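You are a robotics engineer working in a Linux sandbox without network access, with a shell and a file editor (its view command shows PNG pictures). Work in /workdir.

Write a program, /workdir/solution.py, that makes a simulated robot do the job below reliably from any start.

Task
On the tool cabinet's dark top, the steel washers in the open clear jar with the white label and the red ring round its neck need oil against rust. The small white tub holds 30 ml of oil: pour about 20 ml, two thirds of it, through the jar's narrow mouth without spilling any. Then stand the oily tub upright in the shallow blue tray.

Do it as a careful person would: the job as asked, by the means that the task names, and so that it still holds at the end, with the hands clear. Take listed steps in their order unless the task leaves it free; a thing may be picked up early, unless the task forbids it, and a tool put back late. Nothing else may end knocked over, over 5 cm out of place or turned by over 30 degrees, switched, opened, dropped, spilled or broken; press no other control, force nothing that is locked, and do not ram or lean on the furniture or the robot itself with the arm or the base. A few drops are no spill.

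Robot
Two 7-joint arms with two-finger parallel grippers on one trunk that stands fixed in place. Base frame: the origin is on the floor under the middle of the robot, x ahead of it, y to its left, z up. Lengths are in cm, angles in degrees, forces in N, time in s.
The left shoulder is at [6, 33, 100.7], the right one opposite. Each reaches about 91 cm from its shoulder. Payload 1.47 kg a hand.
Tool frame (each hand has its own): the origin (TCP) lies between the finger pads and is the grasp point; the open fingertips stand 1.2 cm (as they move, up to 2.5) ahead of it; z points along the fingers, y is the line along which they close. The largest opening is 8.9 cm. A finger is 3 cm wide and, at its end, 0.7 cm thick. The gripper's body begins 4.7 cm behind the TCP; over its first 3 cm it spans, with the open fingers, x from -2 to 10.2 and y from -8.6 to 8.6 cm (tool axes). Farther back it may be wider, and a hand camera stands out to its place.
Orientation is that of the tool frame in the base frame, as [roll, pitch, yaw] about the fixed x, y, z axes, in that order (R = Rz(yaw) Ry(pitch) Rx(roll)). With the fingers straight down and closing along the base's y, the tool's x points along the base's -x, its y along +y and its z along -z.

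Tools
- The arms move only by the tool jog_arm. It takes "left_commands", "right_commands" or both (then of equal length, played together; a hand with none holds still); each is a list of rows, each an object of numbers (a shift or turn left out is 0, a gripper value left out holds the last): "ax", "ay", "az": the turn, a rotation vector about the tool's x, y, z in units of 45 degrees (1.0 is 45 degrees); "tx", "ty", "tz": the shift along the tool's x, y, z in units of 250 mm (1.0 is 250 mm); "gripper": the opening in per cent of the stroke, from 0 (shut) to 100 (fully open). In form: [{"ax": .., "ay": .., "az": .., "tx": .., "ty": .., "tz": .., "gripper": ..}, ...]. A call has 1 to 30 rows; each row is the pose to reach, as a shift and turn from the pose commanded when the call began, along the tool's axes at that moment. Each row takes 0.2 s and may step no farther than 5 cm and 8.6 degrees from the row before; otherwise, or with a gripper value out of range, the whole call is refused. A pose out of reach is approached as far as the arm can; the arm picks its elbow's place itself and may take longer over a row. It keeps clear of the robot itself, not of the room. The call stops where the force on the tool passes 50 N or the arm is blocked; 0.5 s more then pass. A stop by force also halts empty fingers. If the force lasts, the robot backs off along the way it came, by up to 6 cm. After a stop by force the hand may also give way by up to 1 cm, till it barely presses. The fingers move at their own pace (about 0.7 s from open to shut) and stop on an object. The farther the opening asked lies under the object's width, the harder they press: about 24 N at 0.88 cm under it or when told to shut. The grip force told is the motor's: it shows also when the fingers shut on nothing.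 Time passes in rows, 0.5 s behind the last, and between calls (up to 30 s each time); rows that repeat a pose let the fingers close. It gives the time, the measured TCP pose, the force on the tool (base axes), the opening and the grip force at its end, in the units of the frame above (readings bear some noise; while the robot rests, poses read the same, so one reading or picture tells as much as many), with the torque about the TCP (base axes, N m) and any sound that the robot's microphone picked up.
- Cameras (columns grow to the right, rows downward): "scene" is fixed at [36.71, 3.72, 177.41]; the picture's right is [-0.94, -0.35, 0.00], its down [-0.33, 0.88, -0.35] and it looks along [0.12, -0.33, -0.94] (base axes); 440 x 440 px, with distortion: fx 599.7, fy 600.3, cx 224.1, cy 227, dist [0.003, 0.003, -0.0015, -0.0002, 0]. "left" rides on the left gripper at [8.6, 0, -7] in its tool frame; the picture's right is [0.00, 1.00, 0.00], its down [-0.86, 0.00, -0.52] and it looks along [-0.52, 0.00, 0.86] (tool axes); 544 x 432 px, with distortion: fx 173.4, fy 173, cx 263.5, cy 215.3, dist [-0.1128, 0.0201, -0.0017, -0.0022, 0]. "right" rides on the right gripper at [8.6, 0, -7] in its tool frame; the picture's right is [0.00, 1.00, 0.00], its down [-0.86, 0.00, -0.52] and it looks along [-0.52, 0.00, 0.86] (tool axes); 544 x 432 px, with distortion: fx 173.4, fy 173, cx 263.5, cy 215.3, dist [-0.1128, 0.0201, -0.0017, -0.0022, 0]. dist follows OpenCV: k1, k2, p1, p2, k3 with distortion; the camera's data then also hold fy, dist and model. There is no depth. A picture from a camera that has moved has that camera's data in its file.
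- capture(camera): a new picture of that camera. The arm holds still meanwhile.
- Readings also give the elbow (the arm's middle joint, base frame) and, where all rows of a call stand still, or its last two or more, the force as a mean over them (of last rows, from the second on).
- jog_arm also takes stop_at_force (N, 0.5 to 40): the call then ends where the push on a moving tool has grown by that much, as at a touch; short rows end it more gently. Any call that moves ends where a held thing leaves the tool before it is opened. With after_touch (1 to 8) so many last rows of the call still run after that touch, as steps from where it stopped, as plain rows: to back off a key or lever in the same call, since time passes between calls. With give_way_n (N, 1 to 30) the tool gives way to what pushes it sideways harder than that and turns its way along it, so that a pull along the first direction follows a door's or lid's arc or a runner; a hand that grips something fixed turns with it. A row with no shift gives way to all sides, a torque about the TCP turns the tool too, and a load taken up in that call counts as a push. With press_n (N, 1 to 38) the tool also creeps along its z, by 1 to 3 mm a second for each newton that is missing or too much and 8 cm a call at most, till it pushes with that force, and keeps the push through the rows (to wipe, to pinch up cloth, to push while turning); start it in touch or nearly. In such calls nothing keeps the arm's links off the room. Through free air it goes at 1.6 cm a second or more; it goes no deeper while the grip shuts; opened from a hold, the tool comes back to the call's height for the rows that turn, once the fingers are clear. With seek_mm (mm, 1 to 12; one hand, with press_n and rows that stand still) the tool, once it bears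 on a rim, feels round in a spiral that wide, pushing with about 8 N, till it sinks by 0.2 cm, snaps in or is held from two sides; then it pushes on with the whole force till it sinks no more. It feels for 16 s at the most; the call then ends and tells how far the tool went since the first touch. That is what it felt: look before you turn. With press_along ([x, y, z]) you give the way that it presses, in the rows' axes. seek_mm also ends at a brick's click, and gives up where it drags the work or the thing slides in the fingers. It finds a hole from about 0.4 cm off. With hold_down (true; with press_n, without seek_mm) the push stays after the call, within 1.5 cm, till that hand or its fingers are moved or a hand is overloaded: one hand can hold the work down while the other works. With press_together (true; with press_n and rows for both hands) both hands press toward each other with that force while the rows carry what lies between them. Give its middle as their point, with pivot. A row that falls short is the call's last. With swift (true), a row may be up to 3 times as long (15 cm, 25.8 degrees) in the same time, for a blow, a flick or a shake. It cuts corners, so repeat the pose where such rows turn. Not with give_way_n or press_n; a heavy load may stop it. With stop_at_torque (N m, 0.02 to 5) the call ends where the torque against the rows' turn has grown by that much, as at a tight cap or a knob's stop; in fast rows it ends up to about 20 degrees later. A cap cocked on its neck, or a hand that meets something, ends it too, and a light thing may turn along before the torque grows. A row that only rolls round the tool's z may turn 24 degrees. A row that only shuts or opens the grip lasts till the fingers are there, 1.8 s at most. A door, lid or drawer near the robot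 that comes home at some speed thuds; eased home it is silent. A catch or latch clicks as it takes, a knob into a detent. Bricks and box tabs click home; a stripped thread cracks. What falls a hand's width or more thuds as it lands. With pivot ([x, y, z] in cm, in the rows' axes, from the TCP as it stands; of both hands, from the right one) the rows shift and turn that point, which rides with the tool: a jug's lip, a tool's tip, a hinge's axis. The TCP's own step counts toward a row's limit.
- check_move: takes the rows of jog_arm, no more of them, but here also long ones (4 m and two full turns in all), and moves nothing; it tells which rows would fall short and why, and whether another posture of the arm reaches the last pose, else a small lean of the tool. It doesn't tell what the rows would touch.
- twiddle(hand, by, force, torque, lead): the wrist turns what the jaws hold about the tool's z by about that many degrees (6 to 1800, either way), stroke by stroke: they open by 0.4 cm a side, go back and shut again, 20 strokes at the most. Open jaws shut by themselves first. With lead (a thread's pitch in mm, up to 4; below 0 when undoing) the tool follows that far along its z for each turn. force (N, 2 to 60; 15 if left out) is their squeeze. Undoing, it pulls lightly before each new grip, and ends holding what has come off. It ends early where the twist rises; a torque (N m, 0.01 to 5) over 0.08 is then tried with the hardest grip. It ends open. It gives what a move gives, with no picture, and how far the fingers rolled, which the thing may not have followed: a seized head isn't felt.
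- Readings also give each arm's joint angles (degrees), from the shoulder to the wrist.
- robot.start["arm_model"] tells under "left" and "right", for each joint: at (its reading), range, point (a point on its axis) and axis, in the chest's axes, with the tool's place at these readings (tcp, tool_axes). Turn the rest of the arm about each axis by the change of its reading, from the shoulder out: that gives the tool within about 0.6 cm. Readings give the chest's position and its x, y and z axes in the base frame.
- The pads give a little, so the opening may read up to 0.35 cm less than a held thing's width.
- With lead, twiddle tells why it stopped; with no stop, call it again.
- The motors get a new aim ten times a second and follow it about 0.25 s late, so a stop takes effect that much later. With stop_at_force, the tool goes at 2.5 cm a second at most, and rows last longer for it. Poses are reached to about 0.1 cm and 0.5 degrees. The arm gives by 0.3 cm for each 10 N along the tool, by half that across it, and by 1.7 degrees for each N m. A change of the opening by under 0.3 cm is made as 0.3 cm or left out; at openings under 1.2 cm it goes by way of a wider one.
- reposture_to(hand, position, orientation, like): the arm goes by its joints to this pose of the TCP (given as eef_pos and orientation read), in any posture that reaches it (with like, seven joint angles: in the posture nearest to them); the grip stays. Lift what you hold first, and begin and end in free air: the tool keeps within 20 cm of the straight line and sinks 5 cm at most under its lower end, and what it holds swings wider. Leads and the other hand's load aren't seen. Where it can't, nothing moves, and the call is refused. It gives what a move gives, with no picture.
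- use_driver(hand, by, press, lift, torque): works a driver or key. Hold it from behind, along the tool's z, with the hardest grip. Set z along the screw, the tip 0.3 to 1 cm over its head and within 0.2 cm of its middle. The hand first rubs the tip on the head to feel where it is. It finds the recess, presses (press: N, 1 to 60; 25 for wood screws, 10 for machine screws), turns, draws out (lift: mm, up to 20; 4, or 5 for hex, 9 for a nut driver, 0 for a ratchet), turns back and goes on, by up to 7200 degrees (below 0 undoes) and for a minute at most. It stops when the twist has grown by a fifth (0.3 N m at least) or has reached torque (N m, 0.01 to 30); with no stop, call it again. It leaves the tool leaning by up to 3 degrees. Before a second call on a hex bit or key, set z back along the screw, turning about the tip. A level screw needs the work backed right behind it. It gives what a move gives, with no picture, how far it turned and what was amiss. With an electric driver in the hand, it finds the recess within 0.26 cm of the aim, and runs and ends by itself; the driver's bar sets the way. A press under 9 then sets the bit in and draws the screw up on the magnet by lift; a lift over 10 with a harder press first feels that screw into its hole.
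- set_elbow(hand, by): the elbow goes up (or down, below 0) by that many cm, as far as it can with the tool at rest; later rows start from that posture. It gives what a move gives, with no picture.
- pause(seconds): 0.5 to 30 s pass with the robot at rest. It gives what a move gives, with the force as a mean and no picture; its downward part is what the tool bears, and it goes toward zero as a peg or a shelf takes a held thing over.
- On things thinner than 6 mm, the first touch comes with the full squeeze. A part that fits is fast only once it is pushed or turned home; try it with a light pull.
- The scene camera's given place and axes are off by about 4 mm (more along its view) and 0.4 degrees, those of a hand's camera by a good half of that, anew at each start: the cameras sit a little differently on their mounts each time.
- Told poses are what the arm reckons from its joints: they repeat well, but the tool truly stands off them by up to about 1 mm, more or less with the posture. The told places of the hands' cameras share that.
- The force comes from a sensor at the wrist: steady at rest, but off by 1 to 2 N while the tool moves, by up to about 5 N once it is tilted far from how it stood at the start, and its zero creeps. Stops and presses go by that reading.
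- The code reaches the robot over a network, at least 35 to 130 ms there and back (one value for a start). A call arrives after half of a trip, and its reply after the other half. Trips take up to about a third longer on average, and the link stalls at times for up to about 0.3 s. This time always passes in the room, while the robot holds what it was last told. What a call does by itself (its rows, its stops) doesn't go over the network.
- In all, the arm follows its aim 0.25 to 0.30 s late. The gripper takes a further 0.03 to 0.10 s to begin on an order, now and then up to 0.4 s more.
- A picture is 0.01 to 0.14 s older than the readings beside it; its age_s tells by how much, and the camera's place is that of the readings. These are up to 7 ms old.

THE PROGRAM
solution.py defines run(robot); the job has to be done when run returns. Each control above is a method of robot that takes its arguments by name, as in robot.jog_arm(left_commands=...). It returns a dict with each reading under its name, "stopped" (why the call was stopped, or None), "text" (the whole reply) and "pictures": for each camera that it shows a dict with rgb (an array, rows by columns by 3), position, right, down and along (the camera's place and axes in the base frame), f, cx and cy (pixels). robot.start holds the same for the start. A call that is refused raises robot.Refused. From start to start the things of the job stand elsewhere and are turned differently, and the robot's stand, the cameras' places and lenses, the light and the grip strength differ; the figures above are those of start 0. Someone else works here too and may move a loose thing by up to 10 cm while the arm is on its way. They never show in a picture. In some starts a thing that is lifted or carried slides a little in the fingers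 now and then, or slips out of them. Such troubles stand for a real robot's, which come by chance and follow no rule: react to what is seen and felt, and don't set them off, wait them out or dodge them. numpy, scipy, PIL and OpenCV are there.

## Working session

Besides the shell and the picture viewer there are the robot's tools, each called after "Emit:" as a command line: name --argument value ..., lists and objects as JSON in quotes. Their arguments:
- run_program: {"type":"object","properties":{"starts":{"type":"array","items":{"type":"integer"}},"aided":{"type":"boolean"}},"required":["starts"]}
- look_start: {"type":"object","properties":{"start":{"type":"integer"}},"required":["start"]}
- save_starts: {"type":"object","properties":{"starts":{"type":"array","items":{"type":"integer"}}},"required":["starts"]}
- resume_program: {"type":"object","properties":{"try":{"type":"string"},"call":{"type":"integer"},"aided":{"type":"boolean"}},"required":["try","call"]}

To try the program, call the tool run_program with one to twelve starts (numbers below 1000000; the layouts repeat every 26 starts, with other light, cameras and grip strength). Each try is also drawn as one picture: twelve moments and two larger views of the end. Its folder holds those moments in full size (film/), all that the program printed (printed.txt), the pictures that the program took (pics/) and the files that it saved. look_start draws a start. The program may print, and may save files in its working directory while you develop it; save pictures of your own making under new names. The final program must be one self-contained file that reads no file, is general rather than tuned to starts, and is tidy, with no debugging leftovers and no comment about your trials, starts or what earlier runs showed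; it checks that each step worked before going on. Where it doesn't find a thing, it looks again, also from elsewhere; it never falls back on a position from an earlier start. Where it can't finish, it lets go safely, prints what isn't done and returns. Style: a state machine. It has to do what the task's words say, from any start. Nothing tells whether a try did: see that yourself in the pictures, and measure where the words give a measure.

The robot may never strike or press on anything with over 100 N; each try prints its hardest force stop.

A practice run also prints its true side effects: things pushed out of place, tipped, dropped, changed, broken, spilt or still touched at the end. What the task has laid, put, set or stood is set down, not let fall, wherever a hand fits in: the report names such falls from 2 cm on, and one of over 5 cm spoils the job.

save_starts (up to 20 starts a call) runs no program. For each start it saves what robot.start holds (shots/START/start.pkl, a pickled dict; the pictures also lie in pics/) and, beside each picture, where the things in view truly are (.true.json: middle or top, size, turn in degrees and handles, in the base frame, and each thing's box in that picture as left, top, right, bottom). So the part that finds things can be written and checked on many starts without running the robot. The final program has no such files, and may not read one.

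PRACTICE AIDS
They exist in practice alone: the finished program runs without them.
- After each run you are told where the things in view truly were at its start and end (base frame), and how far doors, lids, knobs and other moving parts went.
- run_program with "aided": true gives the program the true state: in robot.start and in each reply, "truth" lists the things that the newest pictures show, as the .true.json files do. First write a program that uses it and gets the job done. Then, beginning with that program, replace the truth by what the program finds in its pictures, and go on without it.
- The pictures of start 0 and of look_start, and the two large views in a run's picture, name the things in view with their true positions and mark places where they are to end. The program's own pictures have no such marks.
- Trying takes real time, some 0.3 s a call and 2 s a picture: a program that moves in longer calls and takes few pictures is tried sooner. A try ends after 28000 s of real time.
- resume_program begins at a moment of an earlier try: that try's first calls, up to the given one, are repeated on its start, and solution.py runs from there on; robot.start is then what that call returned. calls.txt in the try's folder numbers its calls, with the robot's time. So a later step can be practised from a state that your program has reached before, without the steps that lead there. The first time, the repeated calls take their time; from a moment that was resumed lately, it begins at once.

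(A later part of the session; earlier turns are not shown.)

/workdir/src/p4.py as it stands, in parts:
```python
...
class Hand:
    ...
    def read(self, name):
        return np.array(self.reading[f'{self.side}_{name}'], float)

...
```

```bash
cd /workdir; cat src/p2.py src/p3.py
```

```text
# ---------------------------------------------------------------- planning

GRIP_LEAN = 45.0                # the hand's lean while the tub is upright; the camera then looks into the tub
GRIP_HEIGHT = 3.8               # of the TCP over the tub's foot
CARRY_HEIGHT = JAR_HEIGHT + 2.7  # of the tub's foot over the top
AIM_TILT, FULL_TILT = 33.0, 70.0
MAST = np.array([-9.0, 0.0])    # the robot's own post, behind the shoulders


def between(start, end, shares):
    """Poses on the straight way from one pose (place, axes) to another."""
    shares = np.asarray(shares)[:, None]
    swing = Rotation.from_matrix(start[1].T @ end[1]).as_rotvec()
    return list(zip(start[0] + shares * (end[0] - start[0]),
                    start[1] @ Rotation.from_rotvec(shares * swing).as_matrix()))


def raised(pose, height):
    return pose[0] + height * UP, pose[1]


class Hold:
    """How the tub sits in the hand: its rim's middle and its axis, in the tool frame."""

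    def __init__(self, rim=None, axis=None):
        self.axis = tool_axes(0, GRIP_LEAN).T @ UP if axis is None else axis
        self.rim = self.axis * (TUB_HEIGHT - GRIP_HEIGHT) if rim is None else rim

    def tub(self, pose):
        """The rim's middle and the axis in the base frame, with the hand at this pose."""
        return pose[0] + pose[1] @ self.rim, pose[1] @ self.axis

    def frame(self, side):
        """The tub's axes in the tool frame; the first points `side` degrees left of the hand's heading."""
        ahead = np.cross(self.axis, [0.0, 1.0, 0.0])
        out = turn(self.axis, side) @ ahead / np.linalg.norm(ahead)
        return np.column_stack([out, np.cross(self.axis, out), self.axis])

    def upright(self, foot, heading):
        """The hand's pose that has the tub standing upright on this point."""
        axes = turn(UP, heading) @ self.frame(0).T
        return foot + TUB_HEIGHT * UP - axes @ self.rim, axes

    def tilted(self, lip, azimuth, side, tilt):
        """The hand's pose that has the tub tilted toward the azimuth, its lowest rim point at `lip`."""
        frame = self.frame(side)
        axes = turn(UP, azimuth) @ turn([0, 1, 0], tilt) @ frame.T
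        return lip - axes @ (self.rim + TUB_RADIUS * frame[:, 0]), axes


class Pour:
    """One way of bringing the tub's lip over the jar's mouth."""

    SHORT = 0.3                 # the lip stays this far short of the mouth's middle, as the oil runs on a little

    def __init__(self, azimuth, side, heading):
        self.azimuth, self.side, self.heading = azimuth, side, heading

    def standby(self, hold, jar):
        return hold.upright(jar - level(self.azimuth) * (TUB_RADIUS + 5.0) + CARRY_HEIGHT * UP, self.heading)

    def pose(self, hold, jar, tilt):
        """The lip is as low as the tub's wall allows over the near edge of the mouth."""
        height = max(2.4, 0.8 + 2.2 / np.tan(np.radians(tilt)))
        lip = jar + (JAR_HEIGHT + height) * UP - self.SHORT * level(self.azimuth)
        return hold.tilted(lip, self.azimuth, self.side, tilt)


def hand_spheres(gap):
    """Spheres (x, y, z, radius) in the tool frame that enclose the hand at this opening."""
    half, ahead = gap / 2, 0.65 * (8.9 - gap)
    finger = [(x, half + y, ahead + z, r) for x in (-1.0, 1.0) for y, z, r in
              ((0.4, 0.8, 0.55), (0.5, -0.8, 0.65), (1.0, -2.4, 0.85), (1.9, -3.7, 0.95), (2.7, -4.9, 1.0))]
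    finger += [(x, half + 2.8, ahead - 6.5, 1.3) for x in (-0.7, 0.7)]
    side = finger + [(0, 3.2, -6.9, 2.3), (0, 1.8, -9.5, 3.9)]
    middle = [(0, 0, -6.9, 2.3), (8.6, 0, -8.0, 2.9), (0, 0, -14, 4.3), (0, 0, -20, 4.3), (0, 0, -26, 4.3)]
    return np.array(side + [(x, -y, z, r) for x, y, z, r in side] + middle)


class Planner:
    """Tries many ways through on a model of the right arm and rates them by reach and clearance."""

    def __init__(self, start):
        model, chest = start['arm_model']['right'], np.array(start['chest position'])
        self.rest, self.limits = np.array(model['at']), np.array(model['range'])
        self.points = np.array(model['point']) + chest
        self.hinges = np.array(model['axis']) / np.linalg.norm(model['axis'], axis=1, keepdims=True)
        self.tcp = np.array(model['tcp']) + chest
        self.axes = Rotation.from_matrix(np.array(model['tool_axes']).T).as_matrix()

    def bearing(self, place):
        """The azimuth of a place as seen from the shoulder."""
        return azimuth_of(place[:2] - self.points[0, :2])

    def forward(self, joints):
        spin, shift = np.tile(np.eye(3), (len(joints), 1, 1)), np.zeros((len(joints), 3))
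        points, hinges = [], []
        for k, (point, hinge) in enumerate(zip(self.points, self.hinges)):
            points.append(spin @ point + shift)
            hinges.append(spin @ hinge)
            spin = spin @ turn(hinge, joints[:, k:k + 1] - self.rest[k])
            shift = points[-1] - spin @ point
        return spin @ self.tcp + shift, spin @ self.axes, np.stack(points, 1), np.stack(hinges, 1)

    def track(self, joints, place, axes):
        """The least change of the joints that reaches the poses, as the arm itself would choose it."""
        for _ in range(3):
            tcp, now, points, hinges = self.forward(joints)
            swing = Rotation.from_matrix(axes @ now.transpose(0, 2, 1)).as_rotvec()
            error = np.hstack([place - tcp, 20 * swing])[..., None]
            jacobian = np.concatenate([np.cross(hinges, tcp[:, None] - points), 20 * hinges], 2)
            square = jacobian.transpose(0, 2, 1) @ jacobian + 0.3 * np.eye(6)
            joints = joints + np.clip(np.degrees(jacobian @ np.linalg.solve(square, error))[..., 0], -15, 15)
        return joints

    def margins(self, joints, place, spheres, room, jar):
        """For each way, by how much it keeps each kind of trouble away at this moment."""
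        tcp, axes, points, hinges = self.forward(joints)
        centres, radii = tcp[:, None] + spheres[:, :3] @ axes.transpose(0, 2, 1), spheres[:, 3]
        arm = np.stack([points[:, 3] - 8.5 * hinges[:, 3], points[:, 3], points[:, 5] - 17 * hinges[:, 4],
                        points[:, 5] - 5.5 * hinges[:, 5], points[:, 5]], 1)
        wall = np.minimum((arm[..., 1] - [5.3, 5.5, 4.8, 4.5, 4.5]).min(1), (centres[..., 1] - radii).min(1))
        beside = np.linalg.norm(centres[..., :2] - jar[:2], axis=2) - JAR_RADIUS
        above = centres[..., 2] - TOP - JAR_HEIGHT
        to_jar = np.where((beside > 0) & (above > 0), np.hypot(beside, above), np.maximum(beside, above))
        return dict(wall=wall - room.wall,
                    clutter=(room.clearance(centres) - radii).min(1),
                    jar=(to_jar - radii).min(1),
                    mast=np.linalg.norm(points[:, 2:4, :2] - MAST, axis=2).min(1) - 9.0,
                    elbow=joints[:, 3] - 23.0,
                    limits=np.minimum(joints - self.limits[:, 0], self.limits[:, 1] - joints).min(1),
                    reach=1.0 - np.linalg.norm(tcp - place, axis=1))

    def choose(self, joints, ways, extra, spheres, room, jar):
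        """The index of the best way (each a list of poses) and whether it is safe."""
        wanted = dict(wall=(3.5, 3.0), clutter=(4.0, 1.0), jar=(2.0, 3.0), mast=(4.0, 2.0), elbow=(32.0, 4.0),
                      limits=(15.0, 3.0), reach=(0.8, 10.0))
        shares = np.linspace(0, 1, 11)[1:]
        poses = [[pose for a, b in zip(way, way[1:]) for pose in between(a, b, shares)] for way in ways]
        joints = np.broadcast_to(np.asarray(joints, float), (len(ways), 7))
        least, travel = {}, np.zeros(len(ways))
        for moment in zip(*poses):
            place, axes = map(np.array, zip(*moment))
            before, joints = joints, self.track(joints, place, axes)
            travel += np.linalg.norm(joints - before, axis=1)
            for kind, margin in self.margins(joints, place, spheres, room, jar).items():
                least[kind] = np.minimum(least.get(kind, np.inf), margin)
        cost = travel / 400 + np.asarray(extra)
        for kind, (margin, weight) in wanted.items():
            cost += weight * np.clip(1 - least[kind] / margin, 0, 3) ** 2
        safe = np.all([least[kind] > 0 for kind in wanted], axis=0)
        best = int(np.argmin(cost + 100 * ~safe))
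        self.report = {k: round(float(v[best]), 1) for k, v in least.items()}, round(cost[best], 2), joints[best]
        return best, bool(safe[best])


def tray_in_place(view, tray, pose, hold):
    """Whether the blue that shows round the held tub and the hand agrees with the tray's known place."""
    points = FINE.at(TOP + TRAY_HEIGHT - 0.5)
    offset = np.abs((points - tray[:3]) @ turn(UP, tray[3]))[..., :2] - np.array(TRAY_SIZE) / 2
    outside = offset.max(2)
    points, outside = points[outside < 10], outside[outside < 10]
    rim, axis = hold.tub(pose)
    in_sight = np.linalg.norm(view.onto_plane(points, rim, axis) - rim, axis=1) > TUB_RADIUS + 0.3
    rays = (points - view.place) / np.linalg.norm(points - view.place, axis=1, keepdims=True)
    for *centre, radius in hand_spheres(2 * TUB_RADIUS):
        toward = pose[0] + pose[1] @ centre - view.place
        if np.linalg.norm(toward) > radius + 2:
            in_sight &= (np.linalg.norm(np.cross(rays, toward), axis=1) > radius + 0.4) | (rays @ toward < 0)
    blue = view.sample(view.blue, points) > 0.2
    cell = FINE.step ** 2
    stray = np.sum(blue & (outside > 1.5) & (view.sample(view.blue, points) > 0.3)) * cell
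    bare = np.sum(~blue & in_sight & (outside < -1.0)) * cell
    print('tray', round(stray, 1), round(bare, 1), round(np.sum(in_sight & (outside < -1.0)) * cell, 1))
    return stray < 4 and bare < 8
```

```bash
cd /workdir; cat src/p4.py
```

```text
# ---------------------------------------------------------------- moving

class Trouble(Exception):
    """A step that cannot be made to work."""


class Hand:
    """Moves one hand through poses in the base frame and keeps its latest readings."""

    def __init__(self, robot, side):
        self.robot, self.side, self.reading = robot, side, robot.start

    def read(self, name):
        return np.array(self.reading[f'{self.side}_{name}'], float)

    @property
    def pose(self):
        return self.read('eef_pos'), Rotation.from_euler('xyz', self.read('orientation'), degrees=True).as_matrix()

    def jog(self, rows, **options):
        self.reading = self.robot.jog_arm(**{f'{self.side}_commands': rows}, **options)
        return not self.reading['stopped']

    def play(self, poses, **options):
        """One row for each pose; false if the arm was stopped."""
        for first in range(0, len(poses), 30):
            place, axes = self.pose
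            rows = [np.r_[axes.T @ (p - place) / 25, Rotation.from_matrix(axes.T @ a).as_rotvec(degrees=True) / 45]
                    for p, a in poses[first:first + 30]]
            if not self.jog([dict(zip(('tx', 'ty', 'tz', 'ax', 'ay', 'az'), row.tolist())) for row in rows], **options):
                return False
        return True

    def move(self, pose, pace=1.8, swing=3.5, **options):
        """Go straight to a pose, easing in and out; true if the hand got there."""
        start = self.pose
        angle = np.degrees(Rotation.from_matrix(start[1].T @ pose[1]).magnitude())
        count = int(max(2, np.ceil(np.linalg.norm(pose[0] - start[0]) / pace), np.ceil(angle / swing)))
        t = np.arange(1, count + 1) / count
        return self.play(between(start, pose, t * t * (3 - 2 * t)), **options) and self.is_at(pose)

    def is_at(self, pose):
        place, axes = self.pose
        return np.linalg.norm(pose[0] - place) < 0.8 and Rotation.from_matrix(axes.T @ pose[1]).magnitude() < 0.07

    def reposture(self, pose, like):
        angles = Rotation.from_matrix(pose[1]).as_euler('xyz', degrees=True)
        self.reading = self.robot.reposture_to(hand=self.side, position=pose[0].tolist(), orientation=angles.tolist(),
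                                               like=list(map(float, like)))
        return not self.reading['stopped']

    def grip(self, gap):
        self.jog([{'gripper': min(100.0, gap / 0.089)}])

    def wait(self, seconds):
        self.reading = self.robot.pause(seconds=seconds)


# ---------------------------------------------------------------- the job

READY = np.array([50.0, -25.0, 112.0]), tool_axes(0, 35)
POSTURES = np.array([[-16, -34, 24, 134, 13, 43, 1], [-37, -41, 38, 133, 32, 48, -13],
                     [-51, -50, 45, 131, 46, 56, -23], [-63, -60, 48, 130, 58, 67, -30]], float)
LOOKOUTS = [(50, -18, 112), (50, -2, 112), (50, -32, 112), (45, -10, 108), (54, -18, 116), (45, -30, 108)]
LEFT_PARK = np.array([32.0, 32.0, 120.0])
OPEN_GAP, RELEASE_GAP, SQUEEZE_GAP = 8.4, 8.1, 5.6
MOVED = 1.5                     # a thing seen farther than this from where it was calls for a new plan


class Job:
    """A state machine: each state is a method that does one step, checks it and returns the next state."""

    MAX_VISITS = 8

    def __init__(self, robot):
        self.robot = robot
        self.hand = Hand(robot, 'right')
        self.planner = Planner(robot.start)
        self.tub = self.jar = self.tray = self.room = None
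        self.hold = None            # set while the tub is in the hand
        self.heading = 0.0          # of the hand while the tub is upright
        self.way = None             # the chosen Pour
        self.spot = None            # where in the tray the tub is to stand
        self.oil = None
        self.poured = self.placed = False

    def run(self):
        state, visits = self.make_room, {}
        try:
            while state:
                visits[state] = visits.get(state, 0) + 1
                if visits[state] > self.MAX_VISITS:
                    raise Trouble(f'the step "{state.__name__}" keeps failing')
                state = state()
        except (Trouble, self.robot.Refused) as reason:
            print(f'Giving up: {reason}.')
            self.let_go()
        self.report()

    # ---- helpers

    def view(self, camera):
        return View(self.robot.capture(camera=camera)['pictures'][camera])

    def note(self, views):
        """Take each thing's place from the first view that shows it; gives the names of those seen."""
        finders = dict(jar=find_jar, tray=find_tray) if self.hold else dict(tub=find_tub, jar=find_jar, tray=find_tray)
        seen = set()
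        for name, find in finders.items():
            place = next((p for p in map(find, views) if p is not None), None)
            if place is not None:
                setattr(self, name, place)
                seen.add(name)
        return seen

    def look(self):
        return self.note([self.view('right'), self.view('scene')])

    def go(self, pose, **options):
        if not self.hand.move(pose, **options) and not self.lost():
            raise Trouble(f'the arm did not get through ({self.hand.reading["stopped"] or "out of reach"})')

    def choose(self, ways, extra, gap, joints=None):
        joints = self.hand.read('joint angles') if joints is None else joints
        return self.planner.choose(joints, ways, extra, hand_spheres(gap), self.room, self.jar)

    def lost(self):
        """Whether the tub should be in the hand and is not."""
        return self.hold is not None and not 6.1 < self.hand.read('finger_gap') < 7.5

    def rise(self):
        """Go straight up till the hand and its load clear the jar."""
        pose = self.hand.pose
        missing = TOP + CARRY_HEIGHT + GRIP_HEIGHT - pose[0][2]
        if missing > 0.3:
            self.go(raised(pose, missing), pace=1.0)

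    def measure_hold(self, view):
        """Update how the tub sits in the hand; false if the view does not show it there."""
        pose = self.hand.pose
        rim, axis = self.hold.tub(pose)
        for spans in ((0.45, 0.3, 0.25), (1.2, 0.6, 0.3, 0.25)):
            centre, share = fit_rim(view, rim, axis, spans)
            if share > 0.5 and np.linalg.norm(centre - rim) < 2.5:
                self.hold = Hold(pose[1].T @ (centre - pose[0]), self.hold.axis)
                return True
        return False

    # ---- states

    def make_room(self):
        left = Hand(self.robot, 'left')
        if not left.move((LEFT_PARK, left.pose[1]), pace=3.0):
            raise Trouble('the left arm could not be moved aside')
        if not self.hand.reposture(READY, POSTURES[1]):
            raise Trouble('the right arm could not be brought over the cabinet')
        return self.survey

    def survey(self):
        """Look at the top from several places, with the empty hand."""
        self.rise()
        self.tub = None
        views, sightings = [self.view('scene')], {}
        self.note(views)
        for count, place in enumerate(LOOKOUTS, 1):
            self.go((np.array(place, float), READY[1]), pace=3.0, swing=5.0)
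            views.append(self.view('right'))
            self.note(views[-1:])
            missing = [name for name in ('tub', 'jar', 'tray') if getattr(self, name) is None]
            if count >= 3 and not missing:
                break
        if 'tub' in missing or 'jar' in missing:
            raise Trouble(f'cannot find the {" or the ".join(missing)}')
        self.room = Room(views, self.tub, self.jar)
        return self.take_posture

    def grasp_ways(self, start):
        headings, hold = np.arange(-60.0, 76.0, 5.0), Hold()
        above = [hold.upright(self.tub + CARRY_HEIGHT * UP, heading) for heading in headings]
        ways = [[start, pose, raised(pose, -CARRY_HEIGHT), pose] for pose in above]
        return headings, ways, 0.2 * ((headings - self.planner.bearing(self.tub)) / 45) ** 2

    def take_posture(self):
        """Swing the elbow to where it leaves most room between the wall and the jar."""
        headings, ways, extra = self.grasp_ways(READY)
        count = len(POSTURES)
        best, safe = self.choose(ways * count, np.tile(extra, count), OPEN_GAP, np.repeat(POSTURES, len(ways), 0))
        if not safe:
            raise Trouble('there is no safe way to the tub')
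        self.go(READY, pace=3.0, swing=5.0)
        if not self.hand.reposture(READY, POSTURES[best // len(ways)]):
            raise Trouble('the arm was stopped while changing its posture')
        return self.reach

    def reach(self):
        """Hover over the tub and see that it and the jar are still where they were."""
        headings, ways, extra = self.grasp_ways(self.hand.pose)
        best, safe = self.choose(ways, extra, OPEN_GAP)
        if not safe:
            return self.take_posture
        self.heading = headings[best]
        self.hand.grip(OPEN_GAP)
        self.go(ways[best][1], pace=2.5, swing=5.0)
        tub, jar = self.tub, self.jar
        if 'tub' not in self.look():
            return self.survey
        return self.reach if max(apart(tub, self.tub), apart(jar, self.jar)) > MOVED else self.grasp

    def grasp(self):
        """Come down round the tub, looking once more on the way and before the fingers shut."""
        for height in (4.0, 0.0):
            tub, jar = self.tub, self.jar
            arrived = self.hand.move(Hold().upright(tub + height * UP, self.heading), pace=0.7, stop_at_force=6)
            seen = self.look() if height else self.note([self.view('right')])
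            if not arrived or 'tub' not in seen or apart(tub, self.tub) > 0.8 or apart(jar, self.jar) > MOVED:
                self.rise()
                return self.reach if 'tub' in self.look() else self.survey
        self.hand.grip(SQUEEZE_GAP)
        self.hold = Hold()
        return self.recover if self.lost() else self.lift

    def lift(self):
        self.rise()
        self.hand.wait(1.0)
        if self.lost() or not self.measure_hold(self.view('right')):
            return self.recover
        return self.deliver if self.poured else self.carry

    def recover(self):
        """The tub is not in the hand: get clear of it and look where it stands."""
        if not self.lost():
            raise Trouble('the tub sits too badly in the fingers')
        self.hold = None
        self.hand.grip(OPEN_GAP)
        self.rise()
        return self.reach if 'tub' in self.look() else self.survey

    def search(self, name):
        """Carry the tub from lookout to lookout till the named thing is seen."""
        self.rise()
        if name in self.look():
            return
        for x, y, z in LOOKOUTS:
            headings = np.arange(-30.0, 61.0, 15.0)
            ways = [[self.hand.pose, self.hold.upright(np.array([x, y, z - GRIP_HEIGHT]), h)] for h in headings]
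            best, safe = self.choose(ways, (headings / 90) ** 2, 2 * TUB_RADIUS)
            if safe:
                self.heading = headings[best]
                self.go(ways[best][1])
                if self.lost() or name in self.look():
                    return
        raise Trouble(f'cannot find the {name}')

    def carry(self):
        """Bring the upright tub up to the jar, from the side that suits the arm best."""
        self.search('jar')
        if self.lost():
            return self.recover
        hold, jar, bearing = self.hold, self.jar, self.planner.bearing(self.jar)
        pours = [Pour(bearing + yaw + side, side, bearing + np.clip(yaw, -early, early))
                 for side in (0, -15, 15, -30, 30) for yaw in range(-80, 81, 10) for early in (15, 40)]
        tilts = (AIM_TILT, 50.0, FULL_TILT, AIM_TILT)
        ways = [[self.hand.pose, p.standby(hold, jar), *(p.pose(hold, jar, t) for t in tilts), p.standby(hold, jar)]
                for p in pours]
        best, safe = self.choose(ways, [abs(p.side) / 50 for p in pours], 6.7)
        if not safe:
            raise Trouble('there is no safe way to pour')
        self.way, self.heading = pours[best], pours[best].heading
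        self.go(ways[best][1])
        self.hand.wait(1.0)
        view = self.view('right')
        if self.lost() or not self.measure_hold(view):
            return self.recover
        return self.aim if 'jar' in self.note([view]) and apart(jar, self.jar) < MOVED else self.carry

    def aim(self):
        """Tilt the tub short of flowing and set its lip over the mouth, both seen in one picture."""
        for _ in range(4):
            self.go(self.way.pose(self.hold, self.jar, AIM_TILT), pace=0.8, swing=2.0)
            self.hand.wait(1.0)
            view, jar = self.view('right'), self.jar
            if self.lost():
                return self.recover
            if not self.measure_hold(view) or 'jar' not in self.note([view]) or apart(jar, self.jar) > MOVED:
                break
            if np.linalg.norm(self.way.pose(self.hold, self.jar, AIM_TILT)[0] - self.hand.pose[0]) < 0.3:
                return self.pour
        self.go(self.way.standby(self.hold, jar), pace=1.0, swing=2.5)
        return self.carry

    def pour(self):
        tilt = 60.0
        tilts = np.linspace(AIM_TILT, tilt, int(tilt - AIM_TILT) + 1)[1:]
        if self.hand.play([self.way.pose(self.hold, self.jar, t) for t in tilts]):
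            self.hand.wait(3.0)
        self.hand.play([self.way.pose(self.hold, self.jar, t) for t in np.linspace(tilt, AIM_TILT, 12)[1:]])
        self.hand.wait(2.0)
        view = self.view('right')
        if self.lost():
            return self.recover
        self.measure_hold(view)
        self.poured = True
        self.go(self.way.standby(self.hold, self.jar), pace=1.0, swing=2.5)
        return self.deliver

    def deliver(self):
        """Bring the tub over the tray, with the hand turned clear of the jar and the clutter."""
        self.search('tray')
        if self.lost() or not self.measure_hold(self.view('right')):
            return self.recover
        bearing, along, across = self.planner.bearing(self.tray), level(self.tray[3]), level(self.tray[3] + 90)
        options = [(a * along + c * across, bearing + yaw) for a in (0, -2, 2) for c in (0, -0.6, 0.6)
                   for yaw in range(-90, 91, 10)]
        above = [self.hold.upright(self.tray[:3] + shift + CARRY_HEIGHT * UP, heading) for shift, heading in options]
        ways = [[self.hand.pose, pose, raised(pose, -CARRY_HEIGHT), pose] for pose in above]
        extra = [0.1 * abs(shift @ along) + 0.5 * abs(shift @ across) for shift, _ in options]
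        best, safe = self.choose(ways, extra, RELEASE_GAP)
        if not safe:
            raise Trouble('there is no safe way to the tray')
        self.spot, self.heading = self.tray[:3] + options[best][0], options[best][1]
        self.go(above[best])
        return self.set_down

    def set_down(self):
        """Lower the tub till it bears on the tray's floor, after seeing that the tray is still there."""
        jar = self.jar
        for height in (CARRY_HEIGHT, TRAY_HEIGHT + 1.5):
            arrived = self.hand.move(self.hold.upright(self.spot + height * UP, self.heading), pace=0.7, stop_at_force=6)
            view = self.view('right')
            if self.lost() or not self.measure_hold(view):
                return self.recover
            found = find_jar(view)
            if not arrived or not tray_in_place(view, self.tray, self.hand.pose, self.hold) or (
                    found is not None and apart(jar, found) > MOVED):
                return self.deliver
        if not self.touch_down(self.spot):
            return self.recover if self.lost() else self.deliver
        self.release()
        return self.verify

    def touch_down(self, spot):
        """True if the tub has met something at about the height of the top."""
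        self.hand.move(self.hold.upright(spot + 1.0 * UP, self.heading), pace=0.4, stop_at_force=4)
        if not self.hand.reading['stopped']:
            sunk = self.hold.upright(spot - 0.7 * UP, self.heading)
            self.hand.play(between(self.hand.pose, sunk, np.arange(1, 18) / 17), stop_at_force=3)
        foot = self.hold.tub(self.hand.pose)[0][2] - TUB_HEIGHT
        return bool(self.hand.reading['stopped']) and not self.lost() and foot < TOP + 1.0

    def release(self):
        self.hand.grip(RELEASE_GAP)
        self.hold = None
        self.rise()

    def verify(self):
        """See the tub standing inside the tray, and take the hand away."""
        if 'tub' not in self.look():
            return self.survey
        offset = np.abs(turn(UP, -self.tray[3]) @ (self.tub - self.tray[:3]))[:2]
        if np.any(offset > np.array(TRAY_SIZE) / 2 - 2.5):
            return self.reach
        self.placed = True
        self.go(raised(self.hand.pose, 5.0))
        return None

    # ---- the end

    def let_go(self):
        """Stand the tub back where it was picked up, if it is still held, and lift the hand clear."""
        try:
            if self.hold and not self.lost():
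                self.hand.move(self.hold.upright(self.tub + CARRY_HEIGHT * UP, self.heading))
                self.touch_down(self.tub)
            self.release()
        except (Trouble, self.robot.Refused) as reason:
            print(f'Could not get clear: {reason}.')

    def report(self):
        if not self.poured:
            print('Not done: the oil is not poured into the jar.')
        if not self.placed:
            print('Not done: the tub is not standing in the tray.')


def run(robot):
    Job(robot).run()
```

```bash
cd /workdir; cat src/dev_tail.py src/dev_cal.py; ls runs | tail -40; ls dev
```

```text
# ---- dev
import pickle
np.set_printoptions(precision=2, suppress=True, linewidth=200)
class Dev(Job):
    def __init__(self, robot):
        super().__init__(robot); self.log = []; self.tag = ''; self.trace = []
    def view(self, camera):
        import inspect
        r = self.robot.capture(camera=camera)
        names = [f.function for f in inspect.stack()[1:5] if f.function not in ('look', 'note', 'run', '<module>')]
        self.log.append(dict(cam=camera, pic=r['pictures'][camera], truth=r.get('truth'), ra={k: v for k, v in self.hand.reading.items() if k not in ('pictures', 'arm_model', 'truth')}, tag=self.tag or names[0],
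                             hold=self.hold and (self.hold.rim, self.hold.axis), way=self.way and vars(self.way), tub=self.tub, jar=self.jar, tray=self.tray))
        if not self.trace or self.trace[-1] != names[0]: self.trace.append(names[0])
        return View(r['pictures'][camera])
    def choose(self, ways, extra, gap, joints=None):
        out = super().choose(ways, extra, gap, joints)
        self.log.append(dict(cam=None, tag='plan', report=self.planner.report, q=self.hand.read('joint angles')))
        return out
    def go(self, pose, **o):
        super().go(pose, **o)
        self.log.append(dict(cam=None, tag='go', q=self.hand.read('joint angles'), text=self.hand.reading['text'], t=self.hand.reading['time_s']))
    def run(self):
        try: super().run()
        finally:
            pickle.dump(self.log, open('log.pkl', 'wb')); print(' '.join(self.trace))
def run(robot):
    Dev(robot).run()

class Cal(Dev):
    def shot(self, tag):
        self.tag = tag; v = self.view('right'); self.tag = ''; return v
    def tiltto(self, jar, a, b, rate=1.):
        n = int(abs(b-a)/rate)+1
        self.hand.play([self.way.pose(self.hold, jar, t) for t in np.linspace(a, b, n)[1:]])
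    def lift(self):
        nxt = super().lift()
        return nxt if INTO_JAR else self.deliver
    def pour(self):
        tilt = TILTS[int(self.robot.start['right_joint angles'][0]*10) % len(TILTS)]; print('tilt', tilt)
        self.tiltto(self.jar, AIM_TILT, tilt); self.hand.wait(3.0); self.shot('held')
        self.tiltto(self.jar, tilt, AIM_TILT, 2.5); self.hand.wait(2.0); self.shot('back')
        self.go(self.way.standby(self.hold, self.jar), pace=1.0, swing=2.5); self.hand.wait(2.0); self.shot('up')
        return self.deliver
    def deliver(self):
        G = [np.array([x, y, TOP]) for x in np.arange(self.room.front+6, 70, 2) for y in np.arange(self.room.wall+16, 5, 2)]
        spot = min(G, key=lambda g: apart(g, [52, -22])+10*max(0, 12-apart(g, self.jar))+10*max(0, 13-apart(g, self.tray)))
        hold, b = self.hold, self.planner.bearing(spot)
        pours = [Pour(b+yaw, 0, b+np.clip(yaw, -e, e)) for yaw in range(-90, 91, 10) for e in (15, 40)]
        ways = [[self.hand.pose, p.standby(hold, spot), *(p.pose(hold, spot, t) for t in (33, 60, 86))] for p in pours]
        best, safe = self.choose(ways, np.zeros(len(ways)), 6.7); self.way = pours[best]
        self.go(ways[best][1]); self.hand.wait(2.0); self.measure_hold(self.shot('c0'))
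        self.go(self.way.pose(self.hold, spot, 25), pace=.8, swing=2); self.hand.wait(2.0); self.shot('c25')
        self.tiltto(spot, 25, 33); self.hand.wait(2.0); self.shot('c33')
        self.tiltto(spot, 33, 37); self.hand.wait(2.0); self.shot('c37')
        self.tiltto(spot, 37, 86, 2); self.hand.wait(4.0)
        self.tiltto(spot, 86, 33, 3); self.hand.wait(2.0); self.shot('e33')
        self.go(self.way.standby(self.hold, spot), pace=1.0, swing=2.5); self.shot('e0')
        self.poured = self.placed = True
def run(robot):
    Cal(robot).run()
006_start19
007_start19
008_start19
009_start19
010_start19
011_start19
012_start19
013_start19
014_start19
015_start19
016_start19
017_start16
018_start0
018_start1
018_start10
018_start11
018_start2
018_start3
018_start4
018_start5
018_start6
018_start7
018_start8
018_start9
019_start0
019_start12
019_start20
019_start22
019_start3
019_start9
020_start1
020_start10
020_start14
020_start19
020_start2
020_start27
020_start4
020_start45
020_start5
020_start8
base.py
exp1.py
exp2.py
exp3.py
exp4.py
exp5.py
exp6.py
kin.py
mont.py
rect.py
```

```bash
cd /workdir; cat dev/mont.py; cat > /tmp/ld.py <<'E'
import pickle,sys,numpy as np
sys.path.insert(0,'/workdir'); sys.path.insert(0,'/workdir/dev')
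np.set_printoptions(precision=2,suppress=True,linewidth=200)
src=''.join(open('/workdir/src/p%d.py'%i).read() for i in range(5))
exec(src)
def load(run): return pickle.load(open('/workdir/runs/%s/log.pkl'%run,'rb'))
def pose_of(ra): return np.array(ra['right_eef_pos'],float), Rotation.from_euler('xyz',ra['right_orientation'],degrees=True).as_matrix()
E
cat > /tmp/a1.py <<'E'
exec(open('/tmp/ld.py').read())
L=load('020_start1')
for e in L:
    if e['cam']:
        print(e['tag'],e['cam'],e['hold'], e['ra']['right_finger_gap'])
print(L[-1]['truth'])
print({k:v for k,v in L[-1]['pic'].items() if k!='rgb'})
E
python /tmp/a1.py
```

```text
import sys
from PIL import Image
def mont(files,out,cols,crop=None,scale=1):
    ims=[Image.open(f).convert('RGB') if isinstance(f,str) else Image.fromarray(f) for f in files]
    if crop: ims=[i.crop(crop) for i in ims]
    if scale!=1: ims=[i.resize((int(i.width*scale),int(i.height*scale)),Image.BICUBIC) for i in ims]
    w=max(i.width for i in ims);h=max(i.height for i in ims)
    o=Image.new('RGB',(w*cols,h*((len(ims)+cols-1)//cols)))
    for k,i in enumerate(ims): o.paste(i,(w*(k%cols),h*(k//cols)))
    o.save(out)
survey scene None 8.88
survey right None 8.88
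survey right None 8.88
survey right None 8.88
reach right None 8.4
reach scene None 8.4
grasp right None 8.4
grasp scene None 8.4
grasp right None 8.4
lift right (array([ 0.49,  0.  , -0.49]), array([ 0.71,  0.  , -0.71])) 6.87
c0 right (array([ 0.42, -0.2 , -0.38]), array([ 0.71,  0.  , -0.71])) 6.87
c25 right (array([ 0.4 , -0.18, -0.29]), array([ 0.71,  0.  , -0.71])) 6.87
c33 right (array([ 0.4 , -0.18, -0.29]), array([ 0.71,  0.  , -0.71])) 6.87
c37 right (array([ 0.4 , -0.18, -0.29]), array([ 0.71,  0.  , -0.71])) 6.87
e33 right (array([ 0.4 , -0.18, -0.29]), array([ 0.71,  0.  , -0.71])) 6.87
e0 right (array([ 0.4 , -0.18, -0.29]), array([ 0.71,  0.  , -0.71])) 6.87
[{'name': 'tub', 'centre': [54.8, -18.1, 99.3], 'size': [7.0, 6.7, 4.5], 'yaw': 162.0, 'tilt': 0, 'foot_top_z': [97.0, 101.5]}, {'name': 'washer jar', 'centre': [55.8, -9.3, 89.6], 'size': [6.0, 6.0, 9.3], 'yaw': -77.0, 'tilt': 0, 'foot_top_z': [85.0, 94.3]}, {'name': 'parts tray', 'centre': [69.1, -21.0, 85.9], 'size': [15.0, 11.0, 1.8], 'yaw': -90.0, 'tilt': 0, 'foot_top_z': [85.0, 86.8]}, {'name': 'washer', 'centre': [54.7, -9.0, 85.5], 'size': [1.6, 1.5, 0.2], 'yaw': -77.0, 'tilt': 0, 'foot_top_z': [85.4, 85.6]}, {'name': 'washer', 'centre': [56.6, -8.5, 85.5], 'size': [1.6, 1.5, 0.2], 'yaw': -77.0, 'tilt': 0, 'foot_top_z': [85.4, 85.6]}, {'name': 'jar lid', 'centre': [66.0, -3.0, 85.7], 'size': [5.1, 5.1, 1.5], 'yaw': -90.0, 'tilt': 0, 'foot_top_z': [85.0, 86.5]}, {'name': 'spray bottle trigger', 'centre': [73.9, -35.5, 107.5], 'handles': [[73.6, -34.9, 107.0]], 'moves': 'turns', 'axis': [-0.94, -0.34, 0.0], 'pivot': [74.0, -35.9, 109.8], 'now': -0.0, 'shut_open': [0.0, 20.0]}, {'name': 'top tool cabinet drawer', 'centre': [63.8, -15.0, 75.3], 'handles': [[47.8, -15.0, 80.2]], 'moves': 'slides', 'axis':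 [-1.0, 0.0, 0.0], 'now': 0.0, 'shut_open': [0.0, 37.5]}, {'name': 'spray bottle', 'centre': [75.1, -39.0, 98.5], 'size': [11.1, 5.8, 27.0], 'yaw': -70.0, 'tilt': 0, 'foot_top_z': [85.0, 112.0]}, {'name': 'sponge', 'centre': [82.1, -27.0, 86.6], 'corners': [[85.1, -31.5, 85.3], [85.1, -22.5, 85.3], [79.1, -22.5, 85.3], [79.1, -31.5, 87.9]], 'top_z': 88.2}, {'name': 'supply amps knob', 'centre': [78.8, 3.9, 91.0], 'handles': [[78.5, 3.9, 91.0]], 'moves': 'turns', 'axis': [1.0, 0.0, 0.0], 'pivot': [80.0, 3.9, 91.0], 'now': -45.0, 'shut_open': [-45.0, 45.0]}, {'name': 'second tool cabinet drawer', 'centre': [63.8, -15.0, 64.4], 'handles': [[47.8, -15.0, 69.3]], 'moves': 'slides', 'axis': [-1.0, 0.0, 0.0], 'now': 0.0, 'shut_open': [0.0, 37.5]}, {'name': 'supply volts knob', 'centre': [78.8, 10.1, 91.0], 'handles': [[78.5, 10.1, 91.0]], 'moves': 'turns', 'axis': [1.0, 0.0, 0.0], 'pivot': [79.9, 10.1, 91.0], 'now': -45.0, 'shut_open': [-45.0, 45.0]}, {'name': 'supply power switch', 'centre': [79.7, 11.8, 87.5], 'moves': 'turns', 'axis': [0.0, 1.0, 0.0], 'pivot': [80.0, 11.8, 87.6], 'now': -14.0, 'shut_open': [-14.0, 14.0]}, {'name': 'bench power supply', 'centre': [86.9, 7.0, 92.3], 'size': [14.0, 16.2, 14.6], 'yaw': -90.0, 'tilt': 0, 'foot_top_z': [85.0, 99.6]}, {'name': 'bench power supply cord', 'centre': [94.8, -9.0, 89.4], 'corners': [[96.2, -12.6, 93.6], [91.5, -0.1, 88.0], [91.5, -0.1, 88.0], [95.8, -12.9, 88.6]], 'top_z': 100.0}]
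{'position': array([ 55.97, -18.33, 111.93]), 'right': array([-0.13, -0.99, -0.01]), 'down': array([-0.96,  0.12, -0.24]), 'along': array([ 0.24, -0.02, -0.97]), 'f': 173.4, 'cx': 263.5, 'cy': 215.3, 'fy': 173.0, 'dist': array([-0.11,  0.02, -0.  , -0.  ,  0.  ]), 'model': 'radial', 'age_s': 0.047}
```

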